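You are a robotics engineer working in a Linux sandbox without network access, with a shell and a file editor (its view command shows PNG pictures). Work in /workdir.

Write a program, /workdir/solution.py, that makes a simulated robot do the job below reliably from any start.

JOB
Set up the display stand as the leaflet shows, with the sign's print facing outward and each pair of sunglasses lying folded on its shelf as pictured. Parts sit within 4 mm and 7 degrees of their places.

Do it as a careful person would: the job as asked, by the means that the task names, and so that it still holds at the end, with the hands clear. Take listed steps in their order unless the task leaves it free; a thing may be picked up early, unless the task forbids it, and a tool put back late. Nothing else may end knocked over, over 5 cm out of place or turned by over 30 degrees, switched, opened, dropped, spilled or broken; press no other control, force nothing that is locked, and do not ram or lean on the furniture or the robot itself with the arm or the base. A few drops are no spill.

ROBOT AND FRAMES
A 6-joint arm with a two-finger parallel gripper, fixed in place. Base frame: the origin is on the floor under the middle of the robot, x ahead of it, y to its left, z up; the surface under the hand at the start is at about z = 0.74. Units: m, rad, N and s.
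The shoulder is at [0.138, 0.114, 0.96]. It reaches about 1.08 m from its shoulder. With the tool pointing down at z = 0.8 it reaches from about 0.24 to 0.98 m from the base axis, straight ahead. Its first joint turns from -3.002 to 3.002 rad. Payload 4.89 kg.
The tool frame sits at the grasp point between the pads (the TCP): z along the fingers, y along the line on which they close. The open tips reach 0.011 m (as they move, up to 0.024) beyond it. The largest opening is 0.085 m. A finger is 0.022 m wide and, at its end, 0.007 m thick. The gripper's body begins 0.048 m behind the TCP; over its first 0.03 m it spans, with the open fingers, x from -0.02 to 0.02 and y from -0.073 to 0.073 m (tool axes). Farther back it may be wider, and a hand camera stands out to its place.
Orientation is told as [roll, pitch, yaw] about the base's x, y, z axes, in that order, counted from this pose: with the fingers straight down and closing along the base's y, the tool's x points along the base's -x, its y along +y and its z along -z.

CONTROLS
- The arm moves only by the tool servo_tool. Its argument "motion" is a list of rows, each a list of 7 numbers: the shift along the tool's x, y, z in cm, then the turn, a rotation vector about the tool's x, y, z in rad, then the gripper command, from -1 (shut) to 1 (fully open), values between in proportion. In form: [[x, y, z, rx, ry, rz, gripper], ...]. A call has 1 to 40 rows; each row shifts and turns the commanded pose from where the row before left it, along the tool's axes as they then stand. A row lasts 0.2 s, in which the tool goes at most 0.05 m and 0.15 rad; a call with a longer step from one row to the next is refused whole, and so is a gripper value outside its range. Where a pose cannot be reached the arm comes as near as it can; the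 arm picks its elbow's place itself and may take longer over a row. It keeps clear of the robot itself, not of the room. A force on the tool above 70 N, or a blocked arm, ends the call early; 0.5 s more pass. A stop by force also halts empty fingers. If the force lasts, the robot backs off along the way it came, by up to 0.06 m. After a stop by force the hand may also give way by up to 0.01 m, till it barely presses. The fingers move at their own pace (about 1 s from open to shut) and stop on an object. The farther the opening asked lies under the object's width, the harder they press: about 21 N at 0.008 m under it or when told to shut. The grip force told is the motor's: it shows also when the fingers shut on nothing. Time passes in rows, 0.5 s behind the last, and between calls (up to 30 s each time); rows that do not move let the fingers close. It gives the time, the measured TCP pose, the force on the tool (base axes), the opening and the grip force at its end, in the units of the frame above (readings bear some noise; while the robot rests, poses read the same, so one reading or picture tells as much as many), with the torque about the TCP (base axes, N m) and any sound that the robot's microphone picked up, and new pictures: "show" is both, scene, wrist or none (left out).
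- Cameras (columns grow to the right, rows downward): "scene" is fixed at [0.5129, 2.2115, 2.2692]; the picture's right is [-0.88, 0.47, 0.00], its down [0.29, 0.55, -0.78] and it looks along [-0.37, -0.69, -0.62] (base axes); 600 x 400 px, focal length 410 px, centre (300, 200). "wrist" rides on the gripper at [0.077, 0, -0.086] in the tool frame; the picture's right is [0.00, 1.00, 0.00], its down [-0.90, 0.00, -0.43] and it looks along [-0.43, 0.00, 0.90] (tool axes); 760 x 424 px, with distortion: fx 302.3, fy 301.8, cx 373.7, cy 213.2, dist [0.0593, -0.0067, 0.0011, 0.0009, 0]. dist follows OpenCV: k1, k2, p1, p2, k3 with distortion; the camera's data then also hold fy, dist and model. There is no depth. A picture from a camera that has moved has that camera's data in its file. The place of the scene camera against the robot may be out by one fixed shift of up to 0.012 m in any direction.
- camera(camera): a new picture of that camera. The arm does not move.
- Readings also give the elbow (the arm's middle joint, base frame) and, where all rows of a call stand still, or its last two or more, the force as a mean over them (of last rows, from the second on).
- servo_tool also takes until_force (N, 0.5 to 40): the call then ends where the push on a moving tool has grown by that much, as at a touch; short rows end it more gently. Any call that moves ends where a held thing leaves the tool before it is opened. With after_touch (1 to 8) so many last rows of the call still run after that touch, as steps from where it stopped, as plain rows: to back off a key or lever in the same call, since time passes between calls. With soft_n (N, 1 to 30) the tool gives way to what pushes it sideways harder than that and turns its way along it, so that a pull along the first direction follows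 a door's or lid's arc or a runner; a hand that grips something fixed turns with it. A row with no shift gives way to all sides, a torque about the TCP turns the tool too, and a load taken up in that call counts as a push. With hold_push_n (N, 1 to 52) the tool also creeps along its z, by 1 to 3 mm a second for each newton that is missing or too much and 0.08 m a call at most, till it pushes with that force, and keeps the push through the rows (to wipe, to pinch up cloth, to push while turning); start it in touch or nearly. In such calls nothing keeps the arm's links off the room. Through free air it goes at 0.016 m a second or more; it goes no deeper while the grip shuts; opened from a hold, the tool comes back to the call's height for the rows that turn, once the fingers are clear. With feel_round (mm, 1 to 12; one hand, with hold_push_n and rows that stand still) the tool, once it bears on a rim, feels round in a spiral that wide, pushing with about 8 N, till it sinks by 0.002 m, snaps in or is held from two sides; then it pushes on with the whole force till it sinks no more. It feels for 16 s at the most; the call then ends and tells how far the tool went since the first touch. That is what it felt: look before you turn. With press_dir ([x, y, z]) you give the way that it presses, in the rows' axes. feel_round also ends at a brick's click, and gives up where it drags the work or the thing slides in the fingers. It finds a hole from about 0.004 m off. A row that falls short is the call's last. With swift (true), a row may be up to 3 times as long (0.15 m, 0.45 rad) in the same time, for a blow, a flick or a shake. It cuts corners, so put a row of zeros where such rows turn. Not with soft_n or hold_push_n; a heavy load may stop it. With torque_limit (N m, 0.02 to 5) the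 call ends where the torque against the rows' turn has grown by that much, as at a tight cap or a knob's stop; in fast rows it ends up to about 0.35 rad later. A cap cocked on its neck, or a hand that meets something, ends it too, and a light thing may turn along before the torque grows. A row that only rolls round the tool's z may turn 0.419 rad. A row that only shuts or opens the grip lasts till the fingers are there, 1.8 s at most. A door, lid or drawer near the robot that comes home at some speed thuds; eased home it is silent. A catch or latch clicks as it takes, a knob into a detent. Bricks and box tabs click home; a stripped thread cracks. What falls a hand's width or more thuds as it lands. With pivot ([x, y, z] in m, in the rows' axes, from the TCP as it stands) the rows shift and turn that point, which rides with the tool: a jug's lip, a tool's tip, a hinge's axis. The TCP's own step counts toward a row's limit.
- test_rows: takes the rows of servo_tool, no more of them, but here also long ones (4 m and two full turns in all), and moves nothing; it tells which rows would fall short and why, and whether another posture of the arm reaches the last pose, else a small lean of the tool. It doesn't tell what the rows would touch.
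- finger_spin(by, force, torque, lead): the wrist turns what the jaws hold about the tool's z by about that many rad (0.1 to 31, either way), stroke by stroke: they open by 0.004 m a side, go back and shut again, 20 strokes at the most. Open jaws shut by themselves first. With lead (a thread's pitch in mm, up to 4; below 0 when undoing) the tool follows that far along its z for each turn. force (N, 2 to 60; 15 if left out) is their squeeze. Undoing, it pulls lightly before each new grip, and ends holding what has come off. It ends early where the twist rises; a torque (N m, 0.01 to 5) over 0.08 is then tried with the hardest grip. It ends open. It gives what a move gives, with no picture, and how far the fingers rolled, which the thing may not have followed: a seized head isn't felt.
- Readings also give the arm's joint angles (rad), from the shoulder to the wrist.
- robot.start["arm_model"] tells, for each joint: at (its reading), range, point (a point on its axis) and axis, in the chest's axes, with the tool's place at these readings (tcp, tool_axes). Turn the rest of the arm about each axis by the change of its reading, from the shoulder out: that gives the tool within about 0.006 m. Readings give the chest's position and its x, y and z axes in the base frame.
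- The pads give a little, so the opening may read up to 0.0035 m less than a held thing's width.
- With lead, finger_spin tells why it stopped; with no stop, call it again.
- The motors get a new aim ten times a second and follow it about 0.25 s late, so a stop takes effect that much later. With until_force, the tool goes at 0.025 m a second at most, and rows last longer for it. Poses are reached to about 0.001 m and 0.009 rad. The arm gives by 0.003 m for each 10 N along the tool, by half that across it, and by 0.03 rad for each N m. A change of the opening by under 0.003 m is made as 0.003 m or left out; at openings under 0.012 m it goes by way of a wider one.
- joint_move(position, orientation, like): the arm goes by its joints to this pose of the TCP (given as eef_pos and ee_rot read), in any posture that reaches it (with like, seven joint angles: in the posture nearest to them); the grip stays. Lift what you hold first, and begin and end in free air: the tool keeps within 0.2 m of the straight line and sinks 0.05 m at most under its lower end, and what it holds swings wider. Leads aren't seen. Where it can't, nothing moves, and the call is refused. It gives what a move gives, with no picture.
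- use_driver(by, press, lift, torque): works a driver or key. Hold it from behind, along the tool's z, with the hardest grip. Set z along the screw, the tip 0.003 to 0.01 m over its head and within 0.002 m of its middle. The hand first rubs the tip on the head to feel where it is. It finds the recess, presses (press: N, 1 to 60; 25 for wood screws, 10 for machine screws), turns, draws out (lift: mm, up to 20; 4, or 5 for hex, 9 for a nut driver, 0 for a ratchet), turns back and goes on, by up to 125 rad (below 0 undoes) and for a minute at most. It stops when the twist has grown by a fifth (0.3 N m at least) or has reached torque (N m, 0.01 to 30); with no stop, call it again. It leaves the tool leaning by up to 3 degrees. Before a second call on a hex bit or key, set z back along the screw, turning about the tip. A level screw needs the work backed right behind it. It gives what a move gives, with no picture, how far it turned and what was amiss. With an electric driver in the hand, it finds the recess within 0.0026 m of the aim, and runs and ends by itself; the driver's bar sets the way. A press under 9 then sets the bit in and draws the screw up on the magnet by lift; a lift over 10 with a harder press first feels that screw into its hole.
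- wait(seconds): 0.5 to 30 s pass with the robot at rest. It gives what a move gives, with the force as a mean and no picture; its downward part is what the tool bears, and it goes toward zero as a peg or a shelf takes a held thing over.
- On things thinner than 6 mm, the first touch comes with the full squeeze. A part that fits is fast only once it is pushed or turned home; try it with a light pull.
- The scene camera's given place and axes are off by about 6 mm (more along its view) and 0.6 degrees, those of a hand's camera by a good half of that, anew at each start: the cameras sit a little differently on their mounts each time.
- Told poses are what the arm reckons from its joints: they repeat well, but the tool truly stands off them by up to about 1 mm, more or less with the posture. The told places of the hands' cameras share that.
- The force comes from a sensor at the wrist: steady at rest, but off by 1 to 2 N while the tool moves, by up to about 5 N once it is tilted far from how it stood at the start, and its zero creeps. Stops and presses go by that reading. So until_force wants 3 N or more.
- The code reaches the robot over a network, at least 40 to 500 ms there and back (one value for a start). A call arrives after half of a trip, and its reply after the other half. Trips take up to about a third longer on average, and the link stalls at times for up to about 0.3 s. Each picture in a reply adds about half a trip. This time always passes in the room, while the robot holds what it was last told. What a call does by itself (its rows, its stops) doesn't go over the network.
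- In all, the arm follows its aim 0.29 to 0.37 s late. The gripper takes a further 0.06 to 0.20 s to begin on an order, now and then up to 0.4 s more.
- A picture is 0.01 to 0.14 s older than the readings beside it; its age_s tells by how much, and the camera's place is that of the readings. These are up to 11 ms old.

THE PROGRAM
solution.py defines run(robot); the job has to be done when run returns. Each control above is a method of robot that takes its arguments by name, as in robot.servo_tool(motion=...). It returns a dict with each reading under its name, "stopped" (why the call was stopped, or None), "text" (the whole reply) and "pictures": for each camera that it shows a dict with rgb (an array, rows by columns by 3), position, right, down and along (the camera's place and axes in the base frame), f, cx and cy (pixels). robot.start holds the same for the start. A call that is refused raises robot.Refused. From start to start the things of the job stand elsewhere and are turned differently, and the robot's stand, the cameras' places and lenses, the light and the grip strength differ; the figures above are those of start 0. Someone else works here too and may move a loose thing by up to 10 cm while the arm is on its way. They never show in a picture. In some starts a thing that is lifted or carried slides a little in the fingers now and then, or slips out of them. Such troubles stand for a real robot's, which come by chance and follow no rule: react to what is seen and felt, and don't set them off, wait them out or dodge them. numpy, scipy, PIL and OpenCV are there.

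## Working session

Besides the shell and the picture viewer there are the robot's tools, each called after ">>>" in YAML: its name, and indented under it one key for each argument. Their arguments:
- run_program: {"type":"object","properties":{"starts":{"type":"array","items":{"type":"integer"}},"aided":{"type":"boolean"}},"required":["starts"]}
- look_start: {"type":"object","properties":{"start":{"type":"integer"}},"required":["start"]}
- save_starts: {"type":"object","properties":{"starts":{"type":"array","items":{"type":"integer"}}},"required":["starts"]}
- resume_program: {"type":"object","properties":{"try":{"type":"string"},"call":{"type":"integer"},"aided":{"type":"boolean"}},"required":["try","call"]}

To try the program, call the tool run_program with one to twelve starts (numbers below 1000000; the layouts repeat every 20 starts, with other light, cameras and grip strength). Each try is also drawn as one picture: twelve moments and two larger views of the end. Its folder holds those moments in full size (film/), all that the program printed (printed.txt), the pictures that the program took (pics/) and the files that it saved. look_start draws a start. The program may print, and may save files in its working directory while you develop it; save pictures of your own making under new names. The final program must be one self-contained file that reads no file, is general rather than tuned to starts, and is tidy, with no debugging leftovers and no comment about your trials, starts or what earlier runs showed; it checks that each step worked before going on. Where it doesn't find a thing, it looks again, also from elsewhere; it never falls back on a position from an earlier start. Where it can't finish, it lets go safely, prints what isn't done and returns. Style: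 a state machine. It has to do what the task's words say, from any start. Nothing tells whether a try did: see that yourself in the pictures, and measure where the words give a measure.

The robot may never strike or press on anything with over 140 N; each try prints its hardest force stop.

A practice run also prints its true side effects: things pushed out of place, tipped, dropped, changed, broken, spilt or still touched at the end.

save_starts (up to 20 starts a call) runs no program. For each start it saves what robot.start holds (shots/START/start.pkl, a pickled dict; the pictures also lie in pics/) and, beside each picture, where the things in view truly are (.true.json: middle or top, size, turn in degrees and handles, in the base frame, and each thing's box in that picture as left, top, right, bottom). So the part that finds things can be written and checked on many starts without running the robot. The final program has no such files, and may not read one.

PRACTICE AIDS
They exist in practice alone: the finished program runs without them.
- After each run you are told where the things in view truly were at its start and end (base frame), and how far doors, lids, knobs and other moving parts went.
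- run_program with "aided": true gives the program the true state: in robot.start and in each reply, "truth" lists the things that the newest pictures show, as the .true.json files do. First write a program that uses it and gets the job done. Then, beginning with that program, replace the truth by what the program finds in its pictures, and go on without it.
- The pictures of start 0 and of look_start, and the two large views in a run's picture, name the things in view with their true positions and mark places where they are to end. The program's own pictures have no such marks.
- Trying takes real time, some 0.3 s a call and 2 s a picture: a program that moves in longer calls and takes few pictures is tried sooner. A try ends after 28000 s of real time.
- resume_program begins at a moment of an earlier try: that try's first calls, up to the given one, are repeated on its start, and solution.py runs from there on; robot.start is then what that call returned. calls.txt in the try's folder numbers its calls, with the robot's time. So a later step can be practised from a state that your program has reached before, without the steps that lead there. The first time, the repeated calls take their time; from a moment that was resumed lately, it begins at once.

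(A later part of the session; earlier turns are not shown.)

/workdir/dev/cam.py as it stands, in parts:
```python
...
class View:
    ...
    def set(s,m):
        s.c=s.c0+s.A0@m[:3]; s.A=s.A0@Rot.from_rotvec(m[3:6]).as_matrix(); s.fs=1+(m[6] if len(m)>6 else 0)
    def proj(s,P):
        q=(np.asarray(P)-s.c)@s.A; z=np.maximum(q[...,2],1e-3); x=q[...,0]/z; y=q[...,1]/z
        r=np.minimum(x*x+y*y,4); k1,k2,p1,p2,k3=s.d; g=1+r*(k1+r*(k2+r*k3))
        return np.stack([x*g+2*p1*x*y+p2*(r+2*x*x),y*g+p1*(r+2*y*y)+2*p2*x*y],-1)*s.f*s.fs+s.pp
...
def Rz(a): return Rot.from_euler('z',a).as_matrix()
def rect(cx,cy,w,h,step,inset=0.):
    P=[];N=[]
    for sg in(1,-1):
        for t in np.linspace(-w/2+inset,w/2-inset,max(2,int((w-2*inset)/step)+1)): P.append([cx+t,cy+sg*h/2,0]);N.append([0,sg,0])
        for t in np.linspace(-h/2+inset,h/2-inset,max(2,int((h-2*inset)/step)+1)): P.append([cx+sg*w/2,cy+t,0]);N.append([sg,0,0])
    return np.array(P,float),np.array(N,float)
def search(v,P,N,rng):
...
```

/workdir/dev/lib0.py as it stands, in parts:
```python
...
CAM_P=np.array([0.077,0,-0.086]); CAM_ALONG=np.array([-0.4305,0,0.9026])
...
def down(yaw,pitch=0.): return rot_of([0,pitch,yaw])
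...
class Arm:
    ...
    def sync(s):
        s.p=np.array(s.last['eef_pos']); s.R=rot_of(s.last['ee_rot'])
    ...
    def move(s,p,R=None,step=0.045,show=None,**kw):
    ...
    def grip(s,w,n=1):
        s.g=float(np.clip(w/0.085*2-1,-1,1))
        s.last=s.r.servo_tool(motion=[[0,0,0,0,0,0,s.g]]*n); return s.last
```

View /workdir/dev/a.png

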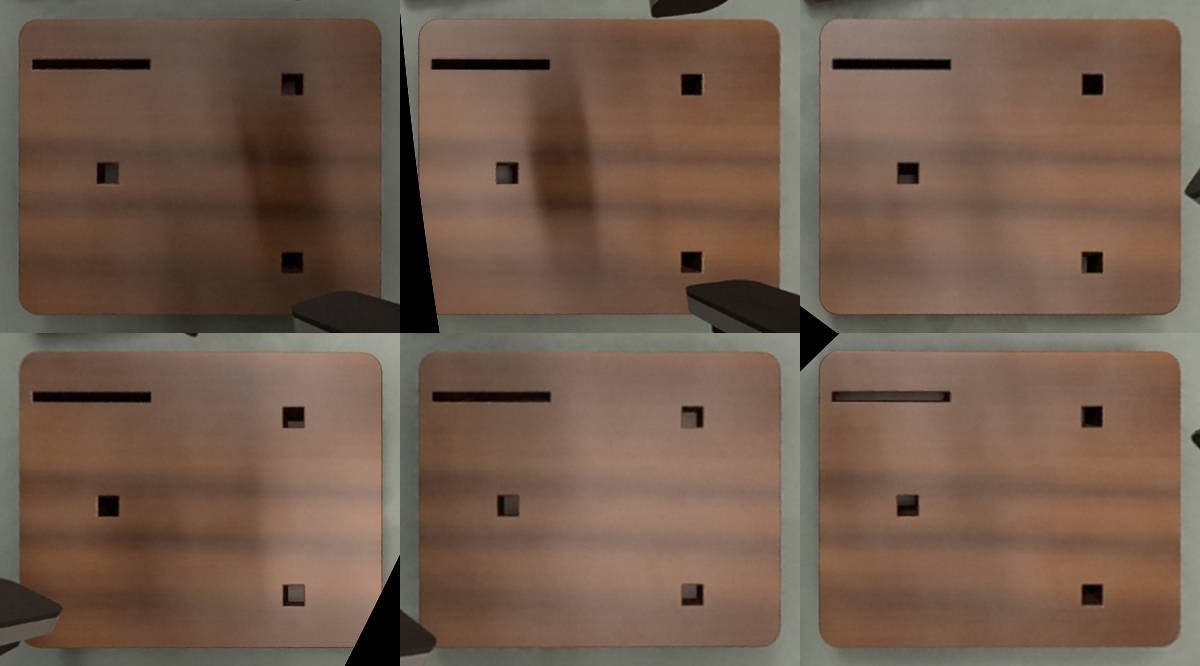

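```bash
cd /workdir; cat > dev/cal2.py <<'E'
from cam import *
import sys
o=pickle.load(open('runs/005_start1/out.pkl','rb'))
o3=pickle.load(open('runs/003_start1/out.pkl','rb'))
V=[View(r['pictures']['wrist']) for r in o[:10]+[o3[5],o3[6],o3[10]]]+[View(pickle.load(open('shots/1/start.pkl','rb'))['pictures']['wrist'])]
geo0=np.array([.22,.18, -.056,.058,.056,.004,-.056,-.05,.066,-.062,.013,.0715,.006])
def model(g):
    out=[]
    for i,(l,c,sz,sz0) in enumerate(zip(M0,[(0,0),g[2:4],g[4:6],g[6:8],g[8:10]],[g[:2],[g[10]]*2,[g[10]]*2,[g[10]]*2,g[11:13]],[geo0[:2],[geo0[10]]*2,[geo0[10]]*2,[geo0[10]]*2,geo0[11:13]])):
        P=l[0].copy();P[:,:2]=P[:,:2]*np.array(sz)/sz0+c;out.append(P)
    return np.vstack(out),np.vstack([l[1] for l in M0])
M0=[rect(0,0,.22,.18,.006,.015)]+[rect(0,0,.013,.013,.002,.002)]*3+[rect(0,0,.0715,.006,.003,.002)]
for wf,wg in((1e4,1e5),(50,1e5),(50,100),(1e4,100)):
  x=np.r_[np.load('dev/m5.npy')[:7],.519,-.222,.768,np.radians(126),geo0]
  def world(x):
    P,N=model(x[11:]);R=Rz(x[10]);return P@R.T+x[7:10],N@R.T
  for rng in(4,3,3,2.5,2.5):
    P,N=world(x);obs=[]
    for v in V: v.set(x[:7]);obs.append(search(v,P,N,rng))
    def res(x):
        P,N=world(x);r=[]
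        for v,(e,n,ok) in zip(V,obs):
            v.set(x[:7]);r.append(((v.proj(P)-e)*n).sum(1)[ok])
        r=np.concatenate(r);c=rng/6
        r=np.sign(r)*c*np.sqrt(np.log1p((r/c)**2))
        return np.concatenate([r,(x[11:]-geo0)*np.r_[wg,wg,[100]*11],x[6:7]*wf])
    s=least_squares(res,x,x_scale=1e-3);x=s.x
  print(round(s.cost,1),np.round(x[:7]*1e3,2),np.round(x[7:10],4),np.degrees(x[10]).round(2),np.round(x[11:]*1e3,1).tolist())
  P,N=world(x);D=[]
  for v in V:
    v.set(x[:7]);e,n,ok=search(v,P,N,2.5)
    D.append(np.round(least_squares(lambda d:((v.proj(P+d)-e)*n).sum(1)[ok],[0,0,0.],loss='cauchy',f_scale=.4,x_scale=1e-3).x*1e3,1).tolist())
  print(D)
  if wf==1e4 and wg==1e5: np.save('dev/m5b.npy',x)
E
python3 dev/cal2.py; python3 -c "
import pickle
o=pickle.load(open('runs/003_start1/out.pkl','rb'))
print(o[5]['truth'][:3] if isinstance(o[5]['truth'],list) else o[5]['truth'])
print({k:v for k,v in o[5]['pictures']['wrist'].items() if k!='rgb'})"
```

```text
150.5 [-3.32 -0.15  6.66 -1.8   2.35 -1.77  0.01] [ 0.5186 -0.2217  0.7676] 125.98 [220.0, 180.0, -56.0, 58.0, 55.9, 3.9, -56.1, -49.9, 65.9, -62.2, 12.9, 71.6, 6.1]
[[0.0, -0.1, 0.3], [-0.1, 0.1, -0.3], [0.4, 0.1, -0.5], [-0.1, 0.2, -0.1], [0.3, -0.4, 0.3], [0.1, 0.2, 0.0], [0.1, 0.2, -0.1], [0.2, -0.1, 0.1], [-0.1, -0.5, -0.2], [0.7, -0.3, -1.8], [0.2, 0.3, 0.4], [-0.5, -0.5, -0.2], [-0.3, -1.1, -1.0], [0.9, -0.2, -2.1]]
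147.6 [-3.26 -0.38  5.13 -2.61  2.05 -1.67  6.63] [ 0.5186 -0.2217  0.7676] 125.98 [220.0, 180.0, -56.0, 58.1, 55.9, 3.9, -56.1, -49.9, 65.9, -62.2, 12.9, 71.6, 6.2]
[[0.0, -0.1, 0.4], [-0.3, 0.3, 0.0], [0.3, 0.0, -0.4], [-0.1, 0.1, -0.0], [0.1, -0.0, -0.0], [0.1, 0.2, -0.3], [0.0, 0.3, -0.1], [0.2, -0.1, 0.1], [-0.0, -0.4, -0.1], [0.8, -0.6, -2.3], [0.2, 0.2, 0.3], [-0.5, -0.5, -0.2], [-0.3, -1.1, -1.0], [1.2, -0.2, -2.5]]
127.7 [-3.04  0.12  6.17 -0.91  1.2  -1.55  4.2 ] [ 0.5188 -0.2216  0.7678] 125.94 [219.4, 178.9, -55.9, 58.0, 55.8, 4.0, -55.9, -49.7, 65.8, -61.9, 12.9, 71.5, 6.1]
[[-0.0, -0.2, 0.5], [-0.2, 0.2, -0.2], [0.2, -0.0, -0.4], [-0.1, 0.1, -0.0], [0.3, -0.6, 0.4], [0.1, 0.1, 0.1], [-0.0, 0.3, -0.0], [0.1, -0.1, 0.2], [-0.0, -0.4, -0.0], [0.4, -0.3, -1.7], [0.2, 0.2, 0.4], [0.1, 0.0, 0.3], [-0.1, -0.1, -0.3], [0.6, -0.1, -1.2]]
128.8 [-3.08  0.24  7.13 -0.49  1.39 -1.69  0.01] [ 0.5188 -0.2216  0.7679] 125.95 [219.3, 178.9, -55.8, 58.0, 55.8, 4.0, -55.9, -49.7, 65.8, -61.8, 12.9, 71.4, 6.1]
[[0.0, -0.2, 0.5], [-0.1, 0.1, -0.4], [0.2, 0.0, -0.4], [-0.1, 0.1, -0.0], [0.3, -0.5, 0.3], [0.1, 0.1, 0.3], [-0.0, 0.2, -0.1], [0.1, -0.1, 0.2], [-0.0, -0.4, -0.1], [0.3, -0.1, -1.4], [0.2, 0.2, 0.5], [0.1, 0.1, 0.3], [-0.1, 0.0, -0.1], [0.4, -0.1, -0.9]]
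[{'name': 'walnut display base', 'centre': [0.521, -0.223, 0.754], 'size': [0.22, 0.18, 0.028], 'yaw': 126.0, 'tilt': 0, 'foot_top_z': [0.74, 0.768]}, {'name': 'white display shelf', 'centre': [0.647, -0.02, 0.756], 'size': [0.158, 0.048, 0.022], 'yaw': -134.0, 'tilt': 0, 'foot_top_z': [0.745, 0.767]}, {'name': 'yellow sunglasses', 'centre': [0.363, -0.536, 0.763], 'size': [0.144, 0.041, 0.021], 'yaw': -145.0, 'tilt': 1, 'foot_top_z': [0.752, 0.774]}]
{'position': array([ 0.5196, -0.2227,  1.0381]), 'right': array([ 0.7273,  0.6863, -0.007 ]), 'down': array([ 0.6863, -0.7274, -0.0036]), 'along': array([-0.0076, -0.0023, -1.    ]), 'f': 302.3, 'cx': 373.7, 'cy': 213.2, 'fy': 301.8, 'dist': array([ 0.0593, -0.0067,  0.0011,  0.0009,  0.    ]), 'model': 'radial', 'age_s': 0.05}
```

```bash
cd /workdir
cat > dev/cal3.py <<'E'
from cam import *
o=pickle.load(open('runs/005_start1/out.pkl','rb'))
o3=pickle.load(open('runs/003_start1/out.pkl','rb'))
V=[View(r['pictures']['wrist']) for r in o[:10]+[o3[5],o3[6],o3[10]]]+[View(pickle.load(open('shots/1/start.pkl','rb'))['pictures']['wrist'])]
R0=np.diag([-1.,1.,-1.])
for r in o[:4]:
    R=Rot.from_euler('xyz',r['ee_rot']).as_matrix()@R0;p=r['pictures']['wrist']
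    print(R.T@(p['position']-np.array(r['eef_pos'])),R.T@p['along'],R.T@p['right'])
L=[rect(0,0,.2195,.1795,.006,.015)]+[rect(*c,.013,.013,.002,.002) for c in((-.056,.058),(.056,.004),(-.056,-.05))]+[rect(.066,-.062,.0715,.0062,.003,.002)]
P0=np.vstack([l[0] for l in L]);N0=np.vstack([l[1] for l in L])
def setv(v,x):
    v.set(x[:7]); tcp=v.c0+v.A0@np.array([0,0.0325,0.1108]); D=Rot.from_rotvec(x[11:14]).as_matrix()
    v.c=tcp+D@(v.c-tcp); v.A=D@v.A
for wf,wd in((1e4,1e4),(1e4,10),(10,10)):
  x=np.r_[np.load('dev/m5b.npy')[:11],0,0,0]
  def world(x):
    R=Rz(x[10]);return P0@R.T+x[7:10],N0@R.T
  for rng in(4,3,3,2.5,2.5):
    P,N=world(x);obs=[]
    for v in V: setv(v,x);obs.append(search(v,P,N,rng))
    def res(x):
        P,N=world(x);r=[]
        for v,(e,n,ok) in zip(V,obs):
            setv(v,x);r.append(((v.proj(P)-e)*n).sum(1)[ok])
        r=np.concatenate(r);c=rng/6
        r=np.sign(r)*c*np.sqrt(np.log1p((r/c)**2))
        return np.concatenate([r,x[11:]*wd,x[6:7]*wf])
    s=least_squares(res,x,x_scale=1e-3);x=s.x
  print(round(s.cost,1),np.round(x[:7]*1e3,2),np.round(x[7:10],4),np.degrees(x[10]).round(2),np.round(x[11:]*1e3,1).tolist())
  P,N=world(x);D=[]
  for v in V:
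    setv(v,x);e,n,ok=search(v,P,N,2.5)
    D.append(np.round(least_squares(lambda d:((v.proj(P+d)-e)*n).sum(1)[ok],[0,0,0.],loss='cauchy',f_scale=.4,x_scale=1e-3).x*1e3,1).tolist())
  print(D)
E
python3 dev/cal3.py
```

```text
[ 0.07796069 -0.00132502 -0.08572745] [-4.28878393e-01  8.81983650e-04  9.03368605e-01] [-5.85386981e-04  9.99989257e-01 -1.26198099e-03]
[ 0.07820857 -0.0012585  -0.08619962] [-4.29370008e-01  7.16648599e-04  9.03072296e-01] [ 3.66313890e-04  9.99977075e-01 -5.96727387e-04]
[ 0.07816712 -0.00017265 -0.08632249] [-0.42965082  0.0018059   0.9029469 ] [-1.69406589e-21  9.99998000e-01 -1.99999867e-03]
[ 0.07794463  0.00141264 -0.08608281] [-4.30923694e-01  7.00029398e-04  9.02383006e-01] [ 1.15883749e-03  9.99968505e-01 -2.74924080e-04]
139.3 [-3.19  0.    6.88 -1.34  1.89 -1.83  0.01] [ 0.5187 -0.2217  0.7678] 125.94 [-0.0, -0.0, -0.0]
[[0.0, -0.1, 0.3], [-0.2, 0.1, -0.3], [0.4, 0.1, -0.6], [-0.1, 0.1, -0.1], [0.3, -0.5, 0.3], [0.1, 0.2, 0.2], [0.0, 0.3, 0.0], [0.1, -0.0, 0.2], [-0.0, -0.4, -0.1], [0.4, -0.2, -1.5], [0.2, 0.3, 0.4], [-0.1, -0.1, 0.2], [-0.2, -0.5, -0.6], [0.7, -0.1, -1.5]]
131.0 [-3.41  0.74  6.78  1.12  2.64 -1.16  0.01] [ 0.5191 -0.2224  0.7679] 125.94 [-3.4, -2.1, 0.3]
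[[0.1, -0.1, 0.2], [-0.2, 0.2, -0.2], [0.2, 0.1, -0.3], [-0.0, 0.2, -0.1], [0.2, -0.0, -0.2], [0.2, 0.0, 0.3], [0.0, 0.3, 0.2], [0.1, -0.1, 0.2], [-0.0, -0.4, -0.0], [0.5, -0.1, -1.2], [0.2, 0.3, 0.3], [-0.1, -0.1, 0.0], [-0.1, -0.4, -0.4], [0.6, -0.3, -1.3]]
125.9 [-3.47  0.55  5.17  0.43  2.78 -0.74  6.69] [ 0.5191 -0.2225  0.7679] 125.92 [-3.9, -2.0, 0.5]
[[0.0, -0.1, 0.3], [-0.4, 0.3, 0.1], [0.2, 0.1, -0.4], [-0.1, 0.2, -0.1], [0.2, -0.2, 0.0], [0.1, 0.0, 0.0], [-0.0, 0.5, 0.4], [0.0, -0.0, 0.3], [0.1, -0.3, 0.1], [0.6, -0.3, -1.5], [0.2, 0.2, 0.2], [-0.1, -0.1, -0.0], [-0.1, -0.4, -0.4], [0.8, -0.4, -1.7]]
```

```bash
cd /workdir; cat > dev/cal4.py <<'E'
from cam import *
np.set_printoptions(suppress=True,precision=2)
o=pickle.load(open('runs/005_start1/out.pkl','rb'))
R0=np.diag([-1.,1.,-1.])
A=[];b=[];E=[]
for r in o:
    R=Rot.from_euler('xyz',r['ee_rot']).as_matrix()@R0;p=r['pictures']['wrist']
    A.append(np.hstack([R,np.eye(3)]));b.append(p['position']-np.array(r['eef_pos']))
    C=np.array([p['right'],p['down'],p['along']]).T
    E.append(Rot.from_matrix(R.T@C))
x=np.linalg.lstsq(np.vstack(A),np.hstack(b),rcond=None)[0];print(x*1e3,(np.vstack(A)@x-np.hstack(b)).std()*1e3)
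m=Rot.concatenate(E).mean();print(m.as_matrix().round(5).tolist(),np.array([(m.inv()*e).as_rotvec()*1e3 for e in E]).std(0))
for s in range(20):
    r=pickle.load(open(f'shots/{s}/start.pkl','rb'))
    R=Rot.from_euler('xyz',r['ee_rot']).as_matrix()@R0;p=r['pictures']['wrist']
    C=np.array([p['right'],p['down'],p['along']]).T
    print(s,R.T@(p['position']-np.array(r['eef_pos']))*1e3,(m.inv()*Rot.from_matrix(R.T@C)).as_rotvec()*1e3,(np.array(r['arm_model']['tcp'])+r['chest position']-r['eef_pos'])*1e3,p['f'],p['cx'],p['cy'])
E
python3 dev/cal4.py
```

```text
[ 76.79  -0.01 -86.02  -1.63   0.01   0.35] 0.1732624508622137
[[-0.00024, -0.9031, -0.42943], [1.0, -0.00024, -5e-05], [-6e-05, -0.42943, 0.9031]] [1.37 0.88 0.77]
0 [ 76.9   1.3 -86.2] [-1.09 -0.86 -1.13] [ 0.   0.3 -0.1] 302.3 373.7 213.2
1 [ 78.3    0.07 -86.6 ] [0.16 0.34 0.63] [ 0.2  0.2 -0.1] 302.3 373.7 213.2
2 [ 75.47   0.45 -86.55] [-0.99 -0.51  0.21] [-0.2  0.   0.1] 302.3 373.7 213.2
3 [ 76.43  -1.27 -86.76] [ 0.15 -1.04  0.  ] [ 0.  -0.2  0.1] 302.3 373.7 213.2
4 [ 76.    0.4 -86.1] [-0.64  0.83  0.03] [ 0.1  0.  -0.1] 302.3 373.7 213.2
5 [ 75.63   1.15 -86.45] [-0.16  1.41  0.64] [ 0.3 -0.1  0. ] 302.3 373.7 213.2
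6 [ 75.3    0.43 -85.2 ] [-0.96  1.27 -0.98] [ 0.   0.  -0.1] 302.3 373.7 213.2
7 [ 76.67   1.39 -86.35] [-2.82 -1.15  0.42] [ 0.  0. -0.] 302.3 373.7 213.2
8 [ 75.57  -0.37 -86.45] [-1.08 -0.52 -0.49] [ 0.  -0.2  0.1] 302.3 373.7 213.2
9 [ 77.87   0.8  -86.24] [-0.94 -0.58  0.4 ] [-0.2  0.  -0.1] 302.3 373.7 213.2
10 [ 78.5   0.2 -86.6] [-1.05 -0.37  0.61] [-0.  -0.2  0.3] 302.3 373.7 213.2
11 [ 78.43  -0.85 -86.46] [-0.52  0.02 -0.27] [-0.1  0.1 -0.1] 302.3 373.7 213.2
12 [ 76.   -0.7 -86.4] [-0.37 -1.87  1.74] [0.1 0.2 0.2] 302.3 373.7 213.2
13 [ 77.4  -1.2 -86.5] [-0.86 -0.23  0.49] [ 0.1 -0.2 -0.1] 302.3 373.7 213.2
14 [ 75.5   -0.65 -86.2 ] [-0.82  0.25  1.27] [ 0.1 -0.2 -0.2] 302.3 373.7 213.2
15 [ 77.4   1.2 -86.3] [-0.19 -1.14 -1.03] [0.1 0.2 0.1] 302.3 373.7 213.2
16 [ 76.8   0.7 -86.1] [-2.52 -1.36  0.22] [0.  0.  0.1] 302.3 373.7 213.2
17 [ 76.   -0.7 -86.3] [ 0.92 -0.2   0.59] [-0.1  0.  -0.2] 302.3 373.7 213.2
18 [ 76.5   1.5 -86.2] [-0.6   0.93  0.69] [-0.2  0.  -0.2] 302.3 373.7 213.2
19 [ 77.1  -1.4 -86.8] [-2.74  1.2   1.37] [ 0.2 -0.3  0.4] 302.3 373.7 213.2
```

```bash
cd /workdir
cat > dev/cal3.py <<'E'
from cam import *
o=pickle.load(open('runs/005_start1/out.pkl','rb'))
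R0=np.diag([-1.,1.,-1.]);CT=np.array([[0,-.9031,-.42943],[1,0,0],[0,-.42943,.9031]])
L=[rect(0,0,.2195,.1795,.006,.015)]+[rect(*c,.013,.013,.002,.002) for c in((-.056,.058),(.056,.004),(-.056,-.05))]+[rect(.066,-.062,.0715,.0062,.003,.002)]
P0=np.vstack([l[0] for l in L]);N0=np.vstack([l[1] for l in L])
for mode in range(3):
  V=[]
  for r in o[:9]:
    v=View(r['pictures']['wrist']);R=Rot.from_euler('xyz',r['ee_rot']).as_matrix()@R0
    if mode==0: v.c0=v.c0-[-.00163,0,.00035]
    if mode==1: v.c0=r['eef_pos']+v.A0@CT.T@[.0768,0,-.086]
    if mode==2: v.c0=r['eef_pos']+R@[.0768,0,-.086];v.A0=R@CT
    V.append(v)
  x=np.load('dev/m5b.npy')[:11];x[7]+=.0016
  def world(x):
    R=Rz(x[10]);return P0@R.T+x[7:10],N0@R.T
  for rng in(4,3,3,2.5,2.5):
    P,N=world(x);obs=[]
    for v in V: v.set(x[:7]);obs.append(search(v,P,N,rng))
    def res(x):
        P,N=world(x);r=[]
        for v,(e,n,ok) in zip(V,obs):
            v.set(x[:7]);r.append(((v.proj(P)-e)*n).sum(1)[ok])
        r=np.concatenate(r);c=rng/6
        r=np.sign(r)*c*np.sqrt(np.log1p((r/c)**2))
        return np.concatenate([r,x[6:7]*1e4])
    s=least_squares(res,x,x_scale=1e-3);x=s.x
  print(round(s.cost,1),np.round(x[:7]*1e3,2),np.round(x[7:10],4),np.degrees(x[10]).round(2))
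  P,N=world(x);D=[]
  for v in V:
    v.set(x[:7]);e,n,ok=search(v,P,N,2.5)
    D.append(np.round(least_squares(lambda d:((v.proj(P+d)-e)*n).sum(1)[ok],[0,0,0.],loss='cauchy',f_scale=.4,x_scale=1e-3).x*1e3,1).tolist())
  print(D)
  if mode==0: np.save('dev/m5c.npy',x)
E
python3 dev/cal3.py
```

```text
91.7 [-2.98  0.56  6.61  0.64  1.   -0.13  0.01] [ 0.5203 -0.2217  0.7676] 125.83
[[0.0, -0.1, 0.5], [-0.1, 0.2, -0.2], [0.4, 0.1, -0.5], [-0.1, 0.1, 0.0], [0.2, -0.5, 0.3], [0.1, 0.1, 0.3], [-0.0, 0.3, 0.0], [0.1, -0.0, 0.3], [-0.0, -0.4, -0.0]]
89.2 [-3.18  0.34  6.41 -1.09  1.62 -0.81  0.01] [ 0.5204 -0.2219  0.7678] 125.87
[[0.3, -0.3, 0.6], [-0.0, -0.0, -0.0], [0.1, 0.2, -0.4], [0.1, 0.0, 0.0], [0.0, -0.6, 0.4], [0.1, -0.0, -0.0], [-0.2, 0.1, -0.0], [0.1, 0.3, 0.1], [-0.0, -0.2, -0.0]]
85.2 [-3.3   0.27  6.69 -1.71  1.86  1.02  0.  ] [ 0.5204 -0.2222  0.7676] 125.77
[[0.2, -0.3, 0.5], [-0.0, 0.0, -0.0], [0.1, 0.0, -0.3], [0.2, 0.2, -0.0], [0.0, -0.4, 0.1], [0.0, -0.1, 0.0], [-0.1, 0.1, 0.1], [0.2, 0.3, 0.1], [-0.1, -0.1, -0.0]]
```

```bash
cd /workdir
cat > dev/p3.py <<'E'
def ext(w): return .011+np.sqrt(.05715**2-(w/2-.0054)**2)-.0435
def run(robot):
    a=Arm(robot); out=[]
    def snap(tag):
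        a.last=robot.servo_tool(motion=[[0,0,0,0,0,0,a.g]],show='wrist'); out.append(dict(a.last,tag=tag))
    def say(t):
        r=a.last; print(t,r['eef_pos'],r['ft_force'],r['torque'],r['grip_width'],r['finger_force'],[l for l in r['text'].split('\n') if l.split(':')[0] not in r and 'joints allow' not in l])
    by=np.radians(125.8); B=np.array([.5204,-.2222,.7677]); Rb=Rot.from_euler('z',by).as_matrix()
    off=np.array([-.0006,.0008,0])
    ty=np.radians(-44)
    for name,xy,L,h in(('tall',(.853,-.046),.12,(-.056,.058)),('med',(.794,.011),.085,(.056,.004)),('short',(.734,.069),.05,(-.056,-.05))):
        top=np.array([*xy,.745+L])+off; dep=0.018 if L<.06 else 0.026
        g=top+[0,0,ext(.012)-dep]
        a.move([*a.p[:2],1.0]); a.move([*g[:2],1.0],down(ty)); a.move(top+[0,0,.075]); snap('pre '+name)
        a.grip(.04); a.move(g); a.grip(0); say('grip'); snap('grip '+name)
        a.move(g+[0,0,.025],step=.005); say('lift'); a.move([*g[:2],1.0]); snap('held '+name)
        H=B+Rb@[*h,0]; e=H+(g-top)+[0,0,L]
        a.move([*e[:2],1.0],down(by-np.pi)); a.move(e+[0,0,.03]); snap('over '+name); a.move(e+[0,0,.003]); snap('over2 '+name); say('over');print(a.p)
        for d in (.002,.006,.012,.017,.02,.023,.026):
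            a.move(e-[0,0,d],step=.002,until_force=12); st=a.last['stopped']; say(f'd{d}')
            if st: break
        print('depth',e[2]-a.last['eef_pos'][2])
        a.last=robot.servo_tool(motion=[[0,0,0,0,0,0,a.g]]*8,hold_push_n=20); say('push'); a.sync(); print('depth',e[2]-a.p[2])
        a.grip(.04); a.move(a.p+[0,0,.08]); snap('done '+name)
    pickle.dump(out,open('out.pkl','wb'))
E
cat dev/lib0.py dev/p3.py > solution.py
```

```text
(no output)
```

>>> run_program:
  starts: [1]

```text
start 1: the program ran to its end; ended at 126 s after 81 calls; force stops 0; side effects: none; picture: runs/006_start1/film.png
truly, at the start (base frame, m): walnut display base middle [0.521, -0.223, 0.754], turned 126.0 degrees; short brass post middle [0.734, 0.069, 0.77], turned -134.0 degrees; white display shelf middle [0.647, -0.02, 0.756], turned -134.0 degrees; yellow sunglasses middle [0.363, -0.536, 0.763], turned -145.0 degrees; medium brass post middle [0.794, 0.011, 0.787], turned -134.0 degrees; white display shelf middle [0.707, -0.078, 0.756], turned -134.0 degrees; teal sunglasses middle [0.317, -0.469, 0.765], turned -145.0 degrees; tall brass post middle [0.853, -0.046, 0.805], turned -134.0 degrees; white display shelf middle [0.766, -0.136, 0.756], turned -134.0 degrees; pink sunglasses middle [0.268, -0.4, 0.763], turned -145.0 degrees; black name sign middle [0.216, -0.538, 0.776], turned 125.0 degrees; post tray middle [0.727, -0.057, 0.751], turned -134.0 degrees; display leaflet middle [0.693, -0.513, 0.873], turned -137.0 degrees
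truly, at the end (base frame, m): walnut display base middle [0.52, -0.223, 0.754], turned 126.0 degrees; short brass post middle [0.594, -0.239, 0.773], turned -144.0 degrees; white display shelf middle [0.647, -0.02, 0.756], turned -134.0 degrees; yellow sunglasses middle [0.363, -0.536, 0.763], turned -145.0 degrees; white display shelf middle [0.707, -0.078, 0.756], turned -134.0 degrees; teal sunglasses middle [0.317, -0.469, 0.765], turned -145.0 degrees; tall brass post middle [0.506, -0.302, 0.808], turned -144.0 degrees; white display shelf middle [0.766, -0.136, 0.756], turned -134.0 degrees; pink sunglasses middle [0.268, -0.4, 0.763], turned -145.0 degrees; black name sign middle [0.216, -0.538, 0.776], turned 125.0 degrees; post tray middle [0.727, -0.057, 0.751], turned -134.0 degrees; display leaflet middle [0.693, -0.513, 0.873], turned -137.0 degrees; brown sample box right lid wing middle [0.538, -0.275, 0.531], turned to 0.0 degrees (shut 90.0, open 0.0); brown sample box back wall middle [0.678, -0.282, 0.531], turned to -0.0 degrees (shut 90.0, open 0.0); brown sample box lid middle [0.613, -0.347, 0.531], turned to 0.0 degrees (shut 90.0, open 0.0); brown sample box right side middle [0.666, -0.133, 0.531], turned to 0.0 degrees (shut 90.0, open 0.0)
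truly, parts that move: brown sample box right side turns from 90 (shut) to 0 (open) degrees: 0 at the start, 0 to 0 on the way, 0 at the end; brown sample box back wall turns from 90 (shut) to 0 (open) degrees: -0 at the start, -0 to -0 on the way, -0 at the end; brown sample box right lid wing turns from 90 (shut) to 0 (open) degrees: 0 at the start, 0 to 0 on the way, 0 at the end; brown sample box lid turns from 90 (shut) to 0 (open) degrees: 0 at the start, 0 to 0 on the way, 0 at the end; teal sunglasses inner arm turns from 0 (shut) to 86 (open) degrees: -0 at the start, -0 to -0 on the way, -0 at the end; pink sunglasses inner arm turns from 0 (shut) to 86 (open) degrees: -0 at the start, -0 to -0 on the way, -0 at the end; pink sunglasses outer arm turns from 0 (shut) to 86 (open) degrees: 0.7 at the start, 0.7 to 0.7 on the way, 0.7 at the end; teal sunglasses outer arm turns from 0 (shut) to 86 (open) degrees: -0 at the start, -0 to -0 on the way, -0 at the end
0.5064, -0.3014, 0.8699] [-0.2, -0.3, -1.2] [0.01, -0.04, 0.01] 0.0122 32.8 []
d0.02 [0.5066, -0.3016, 0.867] [-0.1, 0.1, -1.2] [-0.02, -0.03, 0.01] 0.0122 33.0 []
d0.023 [0.5067, -0.3018, 0.8667] [-1.5, 1.0, 7.3] [0.1, 0.01, 0.02] 0.0122 32.4 []
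d0.026 [0.5068, -0.3019, 0.8667] [-2.0, 1.8, 12.1] [0.16, 0.08, 0.01] 0.0122 32.4 []
depth 0.019646850306906716
push [0.5065, -0.3019, 0.8667] [-2.1, 1.4, 18.7] [0.13, 0.0, 0.02] 0.0122 33.0 []
depth 0.019646850306906716
grip [0.7932, 0.0117, 0.8206] [-0.5, -0.6, 0.7] [0.03, -0.03, 0.0] 0.0122 32.9 []
lift [0.793, 0.012, 0.8452] [-0.4, -0.4, -1.4] [0.06, -0.07, 0.0] 0.0122 33.5 []
over [0.4842, -0.179, 0.8464] [-0.2, -0.2, -0.6] [0.03, -0.03, 0.02] 0.0122 32.9 []
[ 0.48439811 -0.17912026  0.85434685]
d0.002 [0.4844, -0.1792, 0.8418] [0.1, -0.5, -0.1] [-0.02, -0.06, 0.01] 0.0122 32.7 []
d0.006 [0.4841, -0.1792, 0.8383] [1.4, -2.2, 0.1] [-0.12, -0.17, 0.02] 0.0122 33.0 []
d0.012 [0.484, -0.1791, 0.8316] [0.1, -1.1, -0.5] [0.03, -0.06, 0.0] 0.0122 33.2 []
d0.017 [0.4843, -0.1789, 0.8263] [-0.4, -0.4, -0.7] [0.05, -0.07, 0.01] 0.0122 33.0 []
d0.02 [0.484, -0.1791, 0.8235] [-0.8, -0.2, 0.9] [0.04, -0.1, 0.01] 0.0122 32.9 []
d0.023 [0.484, -0.1791, 0.8235] [-2.0, 0.6, 8.3] [0.09, -0.03, 0.01] 0.0122 33.2 []
d0.026 [0.4841, -0.1793, 0.8235] [-3.4, 1.8, 16.2] [0.15, 0.03, 0.01] 0.0122 32.8 []
depth 0.0278468503069067
push [0.484, -0.1792, 0.8235] [-1.6, 0.3, 18.5] [0.12, 0.0, 0.0] 0.0122 33.6 []
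depth 0.0278468503069067
grip [0.7333, 0.0702, 0.7942] [-0.3, 0.1, 0.3] [0.01, -0.08, 0.01] 0.0122 32.7 []
lift [0.7334, 0.0696, 0.8194] [-0.8, -0.4, -0.8] [0.04, -0.1, -0.01] 0.0122 32.7 []
over [0.5938, -0.2378, 0.8203] [-0.3, -0.5, -0.6] [0.06, -0.06, -0.01] 0.0122 32.4 []
[ 0.59371082 -0.23837169  0.82734685]
d0.002 [0.5937, -0.2379, 0.8152] [-0.4, -0.6, -0.2] [0.08, -0.05, 0.01] 0.0122 32.5 []
d0.006 [0.5936, -0.238, 0.8151] [-2.6, 0.8, 9.6] [0.15, 0.01, 0.04] 0.0122 32.9 []
d0.012 [0.5935, -0.2379, 0.8044] [-0.7, -0.6, -0.6] [0.04, -0.04, 0.01] 0.0122 32.8 []
d0.017 [0.5934, -0.238, 0.8006] [-0.3, -0.5, -0.1] [0.06, -0.03, 0.0] 0.0122 33.1 []
d0.02 [0.5934, -0.2379, 0.797] [-0.6, -0.3, 0.3] [0.04, -0.07, 0.01] 0.0122 32.7 []
d0.023 [0.5934, -0.2379, 0.797] [-2.0, 0.6, 7.5] [0.09, -0.02, 0.01] 0.0122 32.7 []
d0.026 [0.5933, -0.2379, 0.797] [-3.8, 1.9, 14.9] [0.1, -0.04, 0.02] 0.0122 32.7 []
depth 0.027346850306906756
push [0.5933, -0.2379, 0.797] [-4.6, 2.8, 19.4] [0.07, -0.01, 0.04] 0.0122 33.1 []
depth 0.027346850306906756
```

```bash
cd /workdir
python3 -c "
import cv2,pickle,numpy as np
o=pickle.load(open('runs/006_start1/out.pkl','rb'))
print([r['tag'] for r in o])
g=[r['pictures']['wrist']['rgb'][:,130:630,::-1].copy() for r in o]
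cv2.imwrite('dev/a.png',np.vstack([np.hstack([g[0],g[1],g[3]]),np.hstack([g[12],g[15],g[17]])]))
"
```

```text
['pre tall', 'grip tall', 'held tall', 'over tall', 'over2 tall', 'done tall', 'pre med', 'grip med', 'held med', 'over med', 'over2 med', 'done med', 'pre short', 'grip short', 'held short', 'over short', 'over2 short', 'done short']
```

View /workdir/dev/a.png

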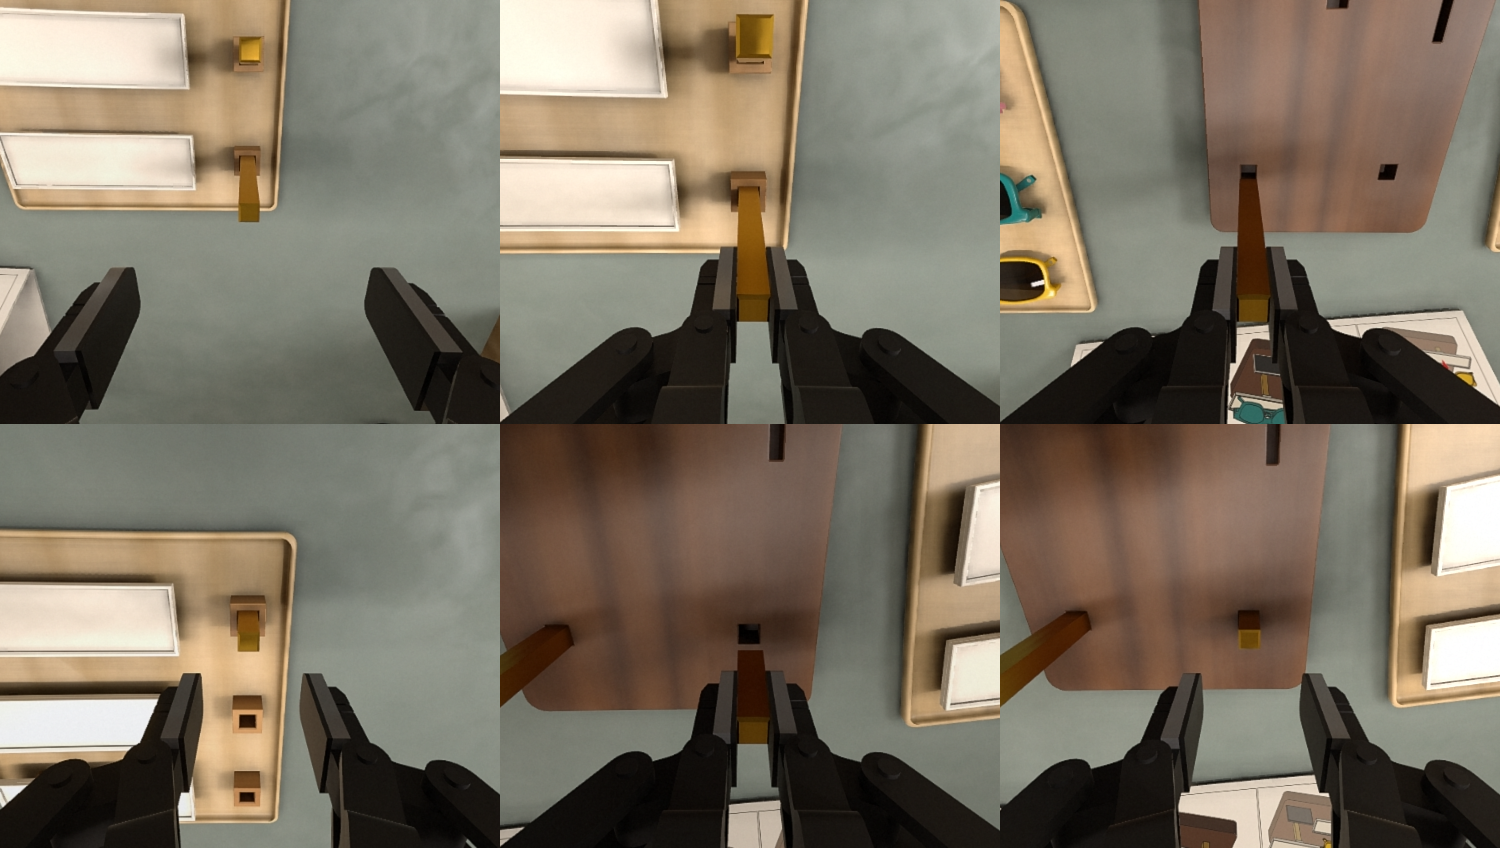

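```bash
cd /workdir; cat > dev/p4.py <<'E'
def ext(w): return .011+np.sqrt(.05715**2-(w/2-.0054)**2)-.0435
def run(robot):
    a=Arm(robot); out=[]
    def snap(tag):
        a.last=robot.servo_tool(motion=[[0,0,0,0,0,0,a.g]],show='wrist'); out.append(dict(a.last,tag=tag))
    def say(t):
        r=a.last; print(t,r['eef_pos'],r['ft_force'],r['torque'],r['grip_width'],r['finger_force'],[l for l in r['text'].split('\n') if l.split(':')[0] not in r and 'joints allow' not in l])
    def trim(p,R=None):
        a.move(p,R)
        if np.linalg.norm(a.last['eef_pos']-a.p)>.0006:
            R=a.R;a.sync();a.move(p,R)
    by=np.radians(125.8); B=np.array([.5200,-.2222,.7677]); Rb=Rot.from_euler('z',by).as_matrix()
    off=np.array([-.0006,.0008,0])
    def insert(e,ds):
        for d in ds:
            a.move(e-[0,0,d],step=.002,until_force=6); st=a.last['stopped']
            if st or a.last['ft_force'][2]>5: say(f'd{d}');break
        print('depth',e[2]-a.last['eef_pos'][2])
    # sign
    top=np.array([.216,-.538,.807])+off; g=top+[0,0,ext(.005)-.02]
    a.move([*a.p[:2],.97]); a.move([*g[:2],.97],down(np.radians(-55))); trim(top+[0,0,.075]); snap('pre sign')
    a.grip(.04); a.move(g); a.grip(0); say('grip'); snap('grip sign')
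    a.move(g+[0,0,.025],step=.005); a.move([*g[:2],.97])
    e=B+Rb@[.066,-.062,0]+(g-top)+[0,0,.062]
    a.move([*e[:2],.97],down(by)); trim(e+[0,0,.02]); snap('over sign'); trim(e+[0,0,.003]); say('over')
    insert(e,(.003,.008,.03))
    a.grip(.04); a.move(a.p+[0,0,.08]); a.sync(); snap('done sign')
    for name,xy,L,h in(('short',(.647,-.02),.05,(-.056,-.05)),('med',(.707,-.078),.085,(.056,.004)),('tall',(.766,-.136),.12,(-.056,.058))):
        top=np.array([*xy,.767])+off; g=top+[0,0,ext(.048)-.014]
        a.move([*a.p[:2],.97]); a.move([*g[:2],.97],down(np.radians(-134))); a.grip(.085); trim(top+[0,0,.09]); snap('pre '+name)
        a.grip(.066); a.move(g); a.grip(0); say('grip'); snap('grip '+name)
        a.move(g+[0,0,.025],step=.005); a.move([*g[:2],.97])
        e=B+Rb@[*h,L-.02]+(g-top)+[0,0,.022]
        a.move([*e[:2],.97],down(by if name!='med' else by-np.pi)); trim(e+[0,0,.03]); snap('over '+name); trim(e+[0,0,.003]); say('over')
        insert(e,(.003,.008,.03))
        a.grip(.062); say('open'); a.move(a.p+[0,0,.09]); a.sync(); snap('done '+name)
    pickle.dump(out,open('out.pkl','wb'))
E
cat dev/lib0.py dev/p4.py > solution.py
```

```text
(no output)
```

>>> resume_program:
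  try: "006_start1"
  call: 81

```text
start 1: the program ran to its end; ended at 293 s after 93 calls; force stops 0; side effects: none; picture: runs/007_start1/film.png
truly, at the start (base frame, m): walnut display base middle [0.521, -0.223, 0.754], turned 126.0 degrees; short brass post middle [0.734, 0.069, 0.77], turned -134.0 degrees; white display shelf middle [0.647, -0.02, 0.756], turned -134.0 degrees; yellow sunglasses middle [0.363, -0.536, 0.763], turned -145.0 degrees; medium brass post middle [0.794, 0.011, 0.787], turned -134.0 degrees; white display shelf middle [0.707, -0.078, 0.756], turned -134.0 degrees; teal sunglasses middle [0.317, -0.469, 0.765], turned -145.0 degrees; tall brass post middle [0.853, -0.046, 0.805], turned -134.0 degrees; white display shelf middle [0.766, -0.136, 0.756], turned -134.0 degrees; pink sunglasses middle [0.268, -0.4, 0.763], turned -145.0 degrees; black name sign middle [0.216, -0.538, 0.776], turned 125.0 degrees; post tray middle [0.727, -0.057, 0.751], turned -134.0 degrees; display leaflet middle [0.693, -0.513, 0.873], turned -137.0 degrees
truly, at the end (base frame, m): walnut display base middle [0.52, -0.223, 0.754], turned 126.0 degrees; white display shelf middle [0.594, -0.239, 0.794], turned 126.0 degrees; yellow sunglasses middle [0.363, -0.537, 0.763], turned -145.0 degrees; white display shelf middle [0.484, -0.18, 0.829], turned -54.0 degrees; teal sunglasses middle [0.316, -0.469, 0.765], turned -145.0 degrees; white display shelf middle [0.506, -0.302, 0.864], turned 126.0 degrees; pink sunglasses middle [0.268, -0.4, 0.763], turned -145.0 degrees; black name sign middle [0.532, -0.133, 0.779], turned -54.0 degrees; display leaflet middle [0.693, -0.513, 0.873], turned -137.0 degrees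; teal sunglasses inner arm middle [0.328, -0.473, 0.752], turned to -0.0 degrees (shut 0.0, open 86.0); pink sunglasses inner arm middle [0.276, -0.407, 0.752], turned to -0.0 degrees (shut 0.0, open 86.0); pink sunglasses outer arm middle [0.271, -0.41, 0.748], turned to 0.7 degrees (shut 0.0, open 86.0); teal sunglasses outer arm middle [0.315, -0.481, 0.748], turned to -0.0 degrees (shut 0.0, open 86.0); yellow sunglasses inner arm middle [0.371, -0.543, 0.752], turned to -0.0 degrees (shut 0.0, open 86.0); yellow sunglasses outer arm middle [0.366, -0.546, 0.748], turned to 0.7 degrees (shut 0.0, open 86.0); sample tray middle [0.291, -0.486, 0.749], turned -145.0 degrees
truly, parts that move: brown sample box right side turns from 90 (shut) to 0 (open) degrees: 0 at the start, 0 to 0 on the way, 0 at the end; brown sample box back wall turns from 90 (shut) to 0 (open) degrees: -0 at the start, -0 to -0 on the way, -0 at the end; yellow sunglasses outer arm turns from 0 (shut) to 86 (open) degrees: 0.7 at the start, 0.7 to 0.7 on the way, 0.7 at the end; brown sample box right lid wing turns from 90 (shut) to 0 (open) degrees: 0 at the start, 0 to 0 on the way, 0 at the end; brown sample box lid turns from 90 (shut) to 0 (open) degrees: 0 at the start, 0 to 0 on the way, 0 at the end; yellow sunglasses inner arm turns from 0 (shut) to 86 (open) degrees: -0 at the start, -0 to -0 on the way, -0 at the end; teal sunglasses outer arm turns from 0 (shut) to 86 (open) degrees: -0 at the start, -0 to -0 on the way, -0 at the end; teal sunglasses inner arm turns from 0 (shut) to 86 (open) degrees: -0 at the start, -0 to -0 on the way, -0 at the end
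grip [0.2154, -0.5376, 0.812] [0.5, 0.1, 0.1] [0.08, -0.1, -0.03] 0.0048 30.7 []
over [0.5313, -0.1319, 0.8368] [-0.4, -0.4, -0.1] [0.07, -0.07, 0.0] 0.0048 30.5 []
STOP stopped in row 9: the force on the tool changed by as much as was asked; the commanded pose now lies on the row's line, as far along as the tool got
d0.03 [0.5314, -0.1323, 0.8152] [-1.0, -0.5, 0.8] [0.07, -0.15, 0.0] 0.0048 30.2 []
depth 0.01907637427167208
grip [0.6463, -0.0193, 0.7753] [-0.8, -0.5, 0.4] [0.09, -0.12, 0.0] 0.048 31.8 []
over [0.5932, -0.2388, 0.8301] [-0.4, -0.6, 0.1] [0.08, -0.06, -0.01] 0.048 31.9 []
STOP stopped in row 6: the force on the tool changed by as much as was asked; the commanded pose now lies on the row's line, as far along as the tool got
d0.03 [0.5939, -0.2388, 0.813] [-0.4, -0.1, 0.5] [0.04, -0.07, 0.0] 0.048 32.5 []
depth 0.014238527922215027
open [0.5939, -0.2388, 0.813] [-0.6, -0.2, 0.7] [0.03, -0.08, 0.0] 0.0621 0.0 []
grip [0.7063, -0.0772, 0.7742] [-0.5, 0.1, 0.3] [-0.02, -0.07, 0.0] 0.048 33.2 []
over [0.4839, -0.1794, 0.8655] [-0.5, -0.4, 0.0] [0.04, -0.08, 0.01] 0.048 32.4 []
STOP stopped in row 6: the force on the tool changed by as much as was asked; the commanded pose now lies on the row's line, as far along as the tool got
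d0.03 [0.4838, -0.1795, 0.8476] [-0.3, 0.1, 0.5] [0.03, -0.07, 0.0] 0.048 32.4 []
depth 0.014638527922214872
open [0.4838, -0.1794, 0.8476] [-0.4, 0.0, 0.2] [-0.01, -0.06, 0.0] 0.0621 0.1 []
grip [0.7651, -0.135, 0.7749] [-0.6, -0.5, 0.7] [0.08, -0.08, 0.0] 0.048 32.8 []
over [0.5049, -0.3013, 0.9001] [-0.4, -0.5, -0.1] [0.06, -0.06, 0.0] 0.048 32.1 []
STOP stopped in row 7: the force on the tool changed by as much as was asked; the commanded pose now lies on the row's line, as far along as the tool got
d0.03 [0.5057, -0.3017, 0.8829] [-0.6, -0.5, 0.7] [0.1, -0.1, 0.0] 0.048 32.4 []
depth 0.014338527922214905
open [0.5057, -0.3017, 0.8829] [-0.8, -0.7, 0.2] [0.09, -0.12, 0.01] 0.0621 0.1 []
```

```bash
cd /workdir
cat > dev/p5.py <<'E'
def ext(w): return .011+np.sqrt(.05715**2-(w/2-.0054)**2)-.0435
def run(robot):
    a=Arm(robot); out=[]
    def snap(tag):
        a.last=robot.servo_tool(motion=[[0,0,0,0,0,0,a.g]],show='wrist'); out.append(dict(a.last,tag=tag))
    def say(t):
        r=a.last; print(t,r['eef_pos'],r['ft_force'],r['torque'],r['grip_width'],r['finger_force'],[l for l in r['text'].split('\n') if l.split(':')[0] not in r and 'joints allow' not in l])
    def trim(p,R=None):
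        a.move(p,R)
        if np.linalg.norm(a.last['eef_pos']-a.p)>.0006:
            R=a.R;a.sync();a.move(p,R)
    by=np.radians(125.8); B=np.array([.5200,-.2222,.7677]); Rb=Rot.from_euler('z',by).as_matrix()
    off=np.array([-.0006,.0008,0]); gy=np.radians(-145); Rg=Rot.from_euler('z',gy).as_matrix()
    for name,xy,L,h,dx in(('yellow',(.363,-.536),.05,(-.056,-.05),0),('teal',(.317,-.469),.085,(.056,.004),0),('pink',(.268,-.4),.12,(-.056,.058),-.036)):
        w=.041 if dx else .025
        c=np.array([*xy,.745])+off; g=c+Rg@[dx,0,ext(w)+.007]
        a.move([*a.p[:2],.97]); a.move([*g[:2],.97],down(gy)); a.grip(.085); trim(c+[0,0,.11]); snap('pre '+name)
        a.grip(.06); a.move(g+[0,0,.03]); a.move(g,step=.005,until_force=5); say('at'); snap('at '+name); a.grip(0); say('grip'); snap('grip '+name)
        a.move(g+[0,0,.025],step=.005); a.move([*g[:2],.97]); say('up')
        e=B+Rb@[h[0]+dx,h[1]-.0046,L-.02+.004+ext(w)+.007]
        a.move([*e[:2],.97],down(by)); trim(e+[0,0,.02]); snap('over '+name); trim(e+[0,0,.006]); say('over')
        a.move(e-[0,0,.006],step=.002,until_force=3); say('down'); print('dz',a.last['eef_pos'][2]-e[2]); snap('down '+name)
        a.grip(.058); say('open'); a.move(a.p+[0,0,.09]); a.sync(); snap('done '+name)
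    def look(t,d,yw,tl,tag):
        R=down(yw,np.radians(25.5)-tl)
        cam=np.array(t)-R@CAM_ALONG*d
        a.move(cam-R@CAM_P,R);snap(tag)
    a.grip(.085);a.move([*a.p[:2],1.0])
    look(B+[0,0,.08],.26,by-np.pi/2,0,'end')
    look(B+[0,0,.08],.3,by-np.pi,0.9,'end')
    pickle.dump(out,open('out.pkl','wb'))
E
cat dev/lib0.py dev/p5.py > solution.py; tail -2 runs/007_start1/calls.txt
```

```text
173 291.8 s servo_tool
174 292.9 s servo_tool
```

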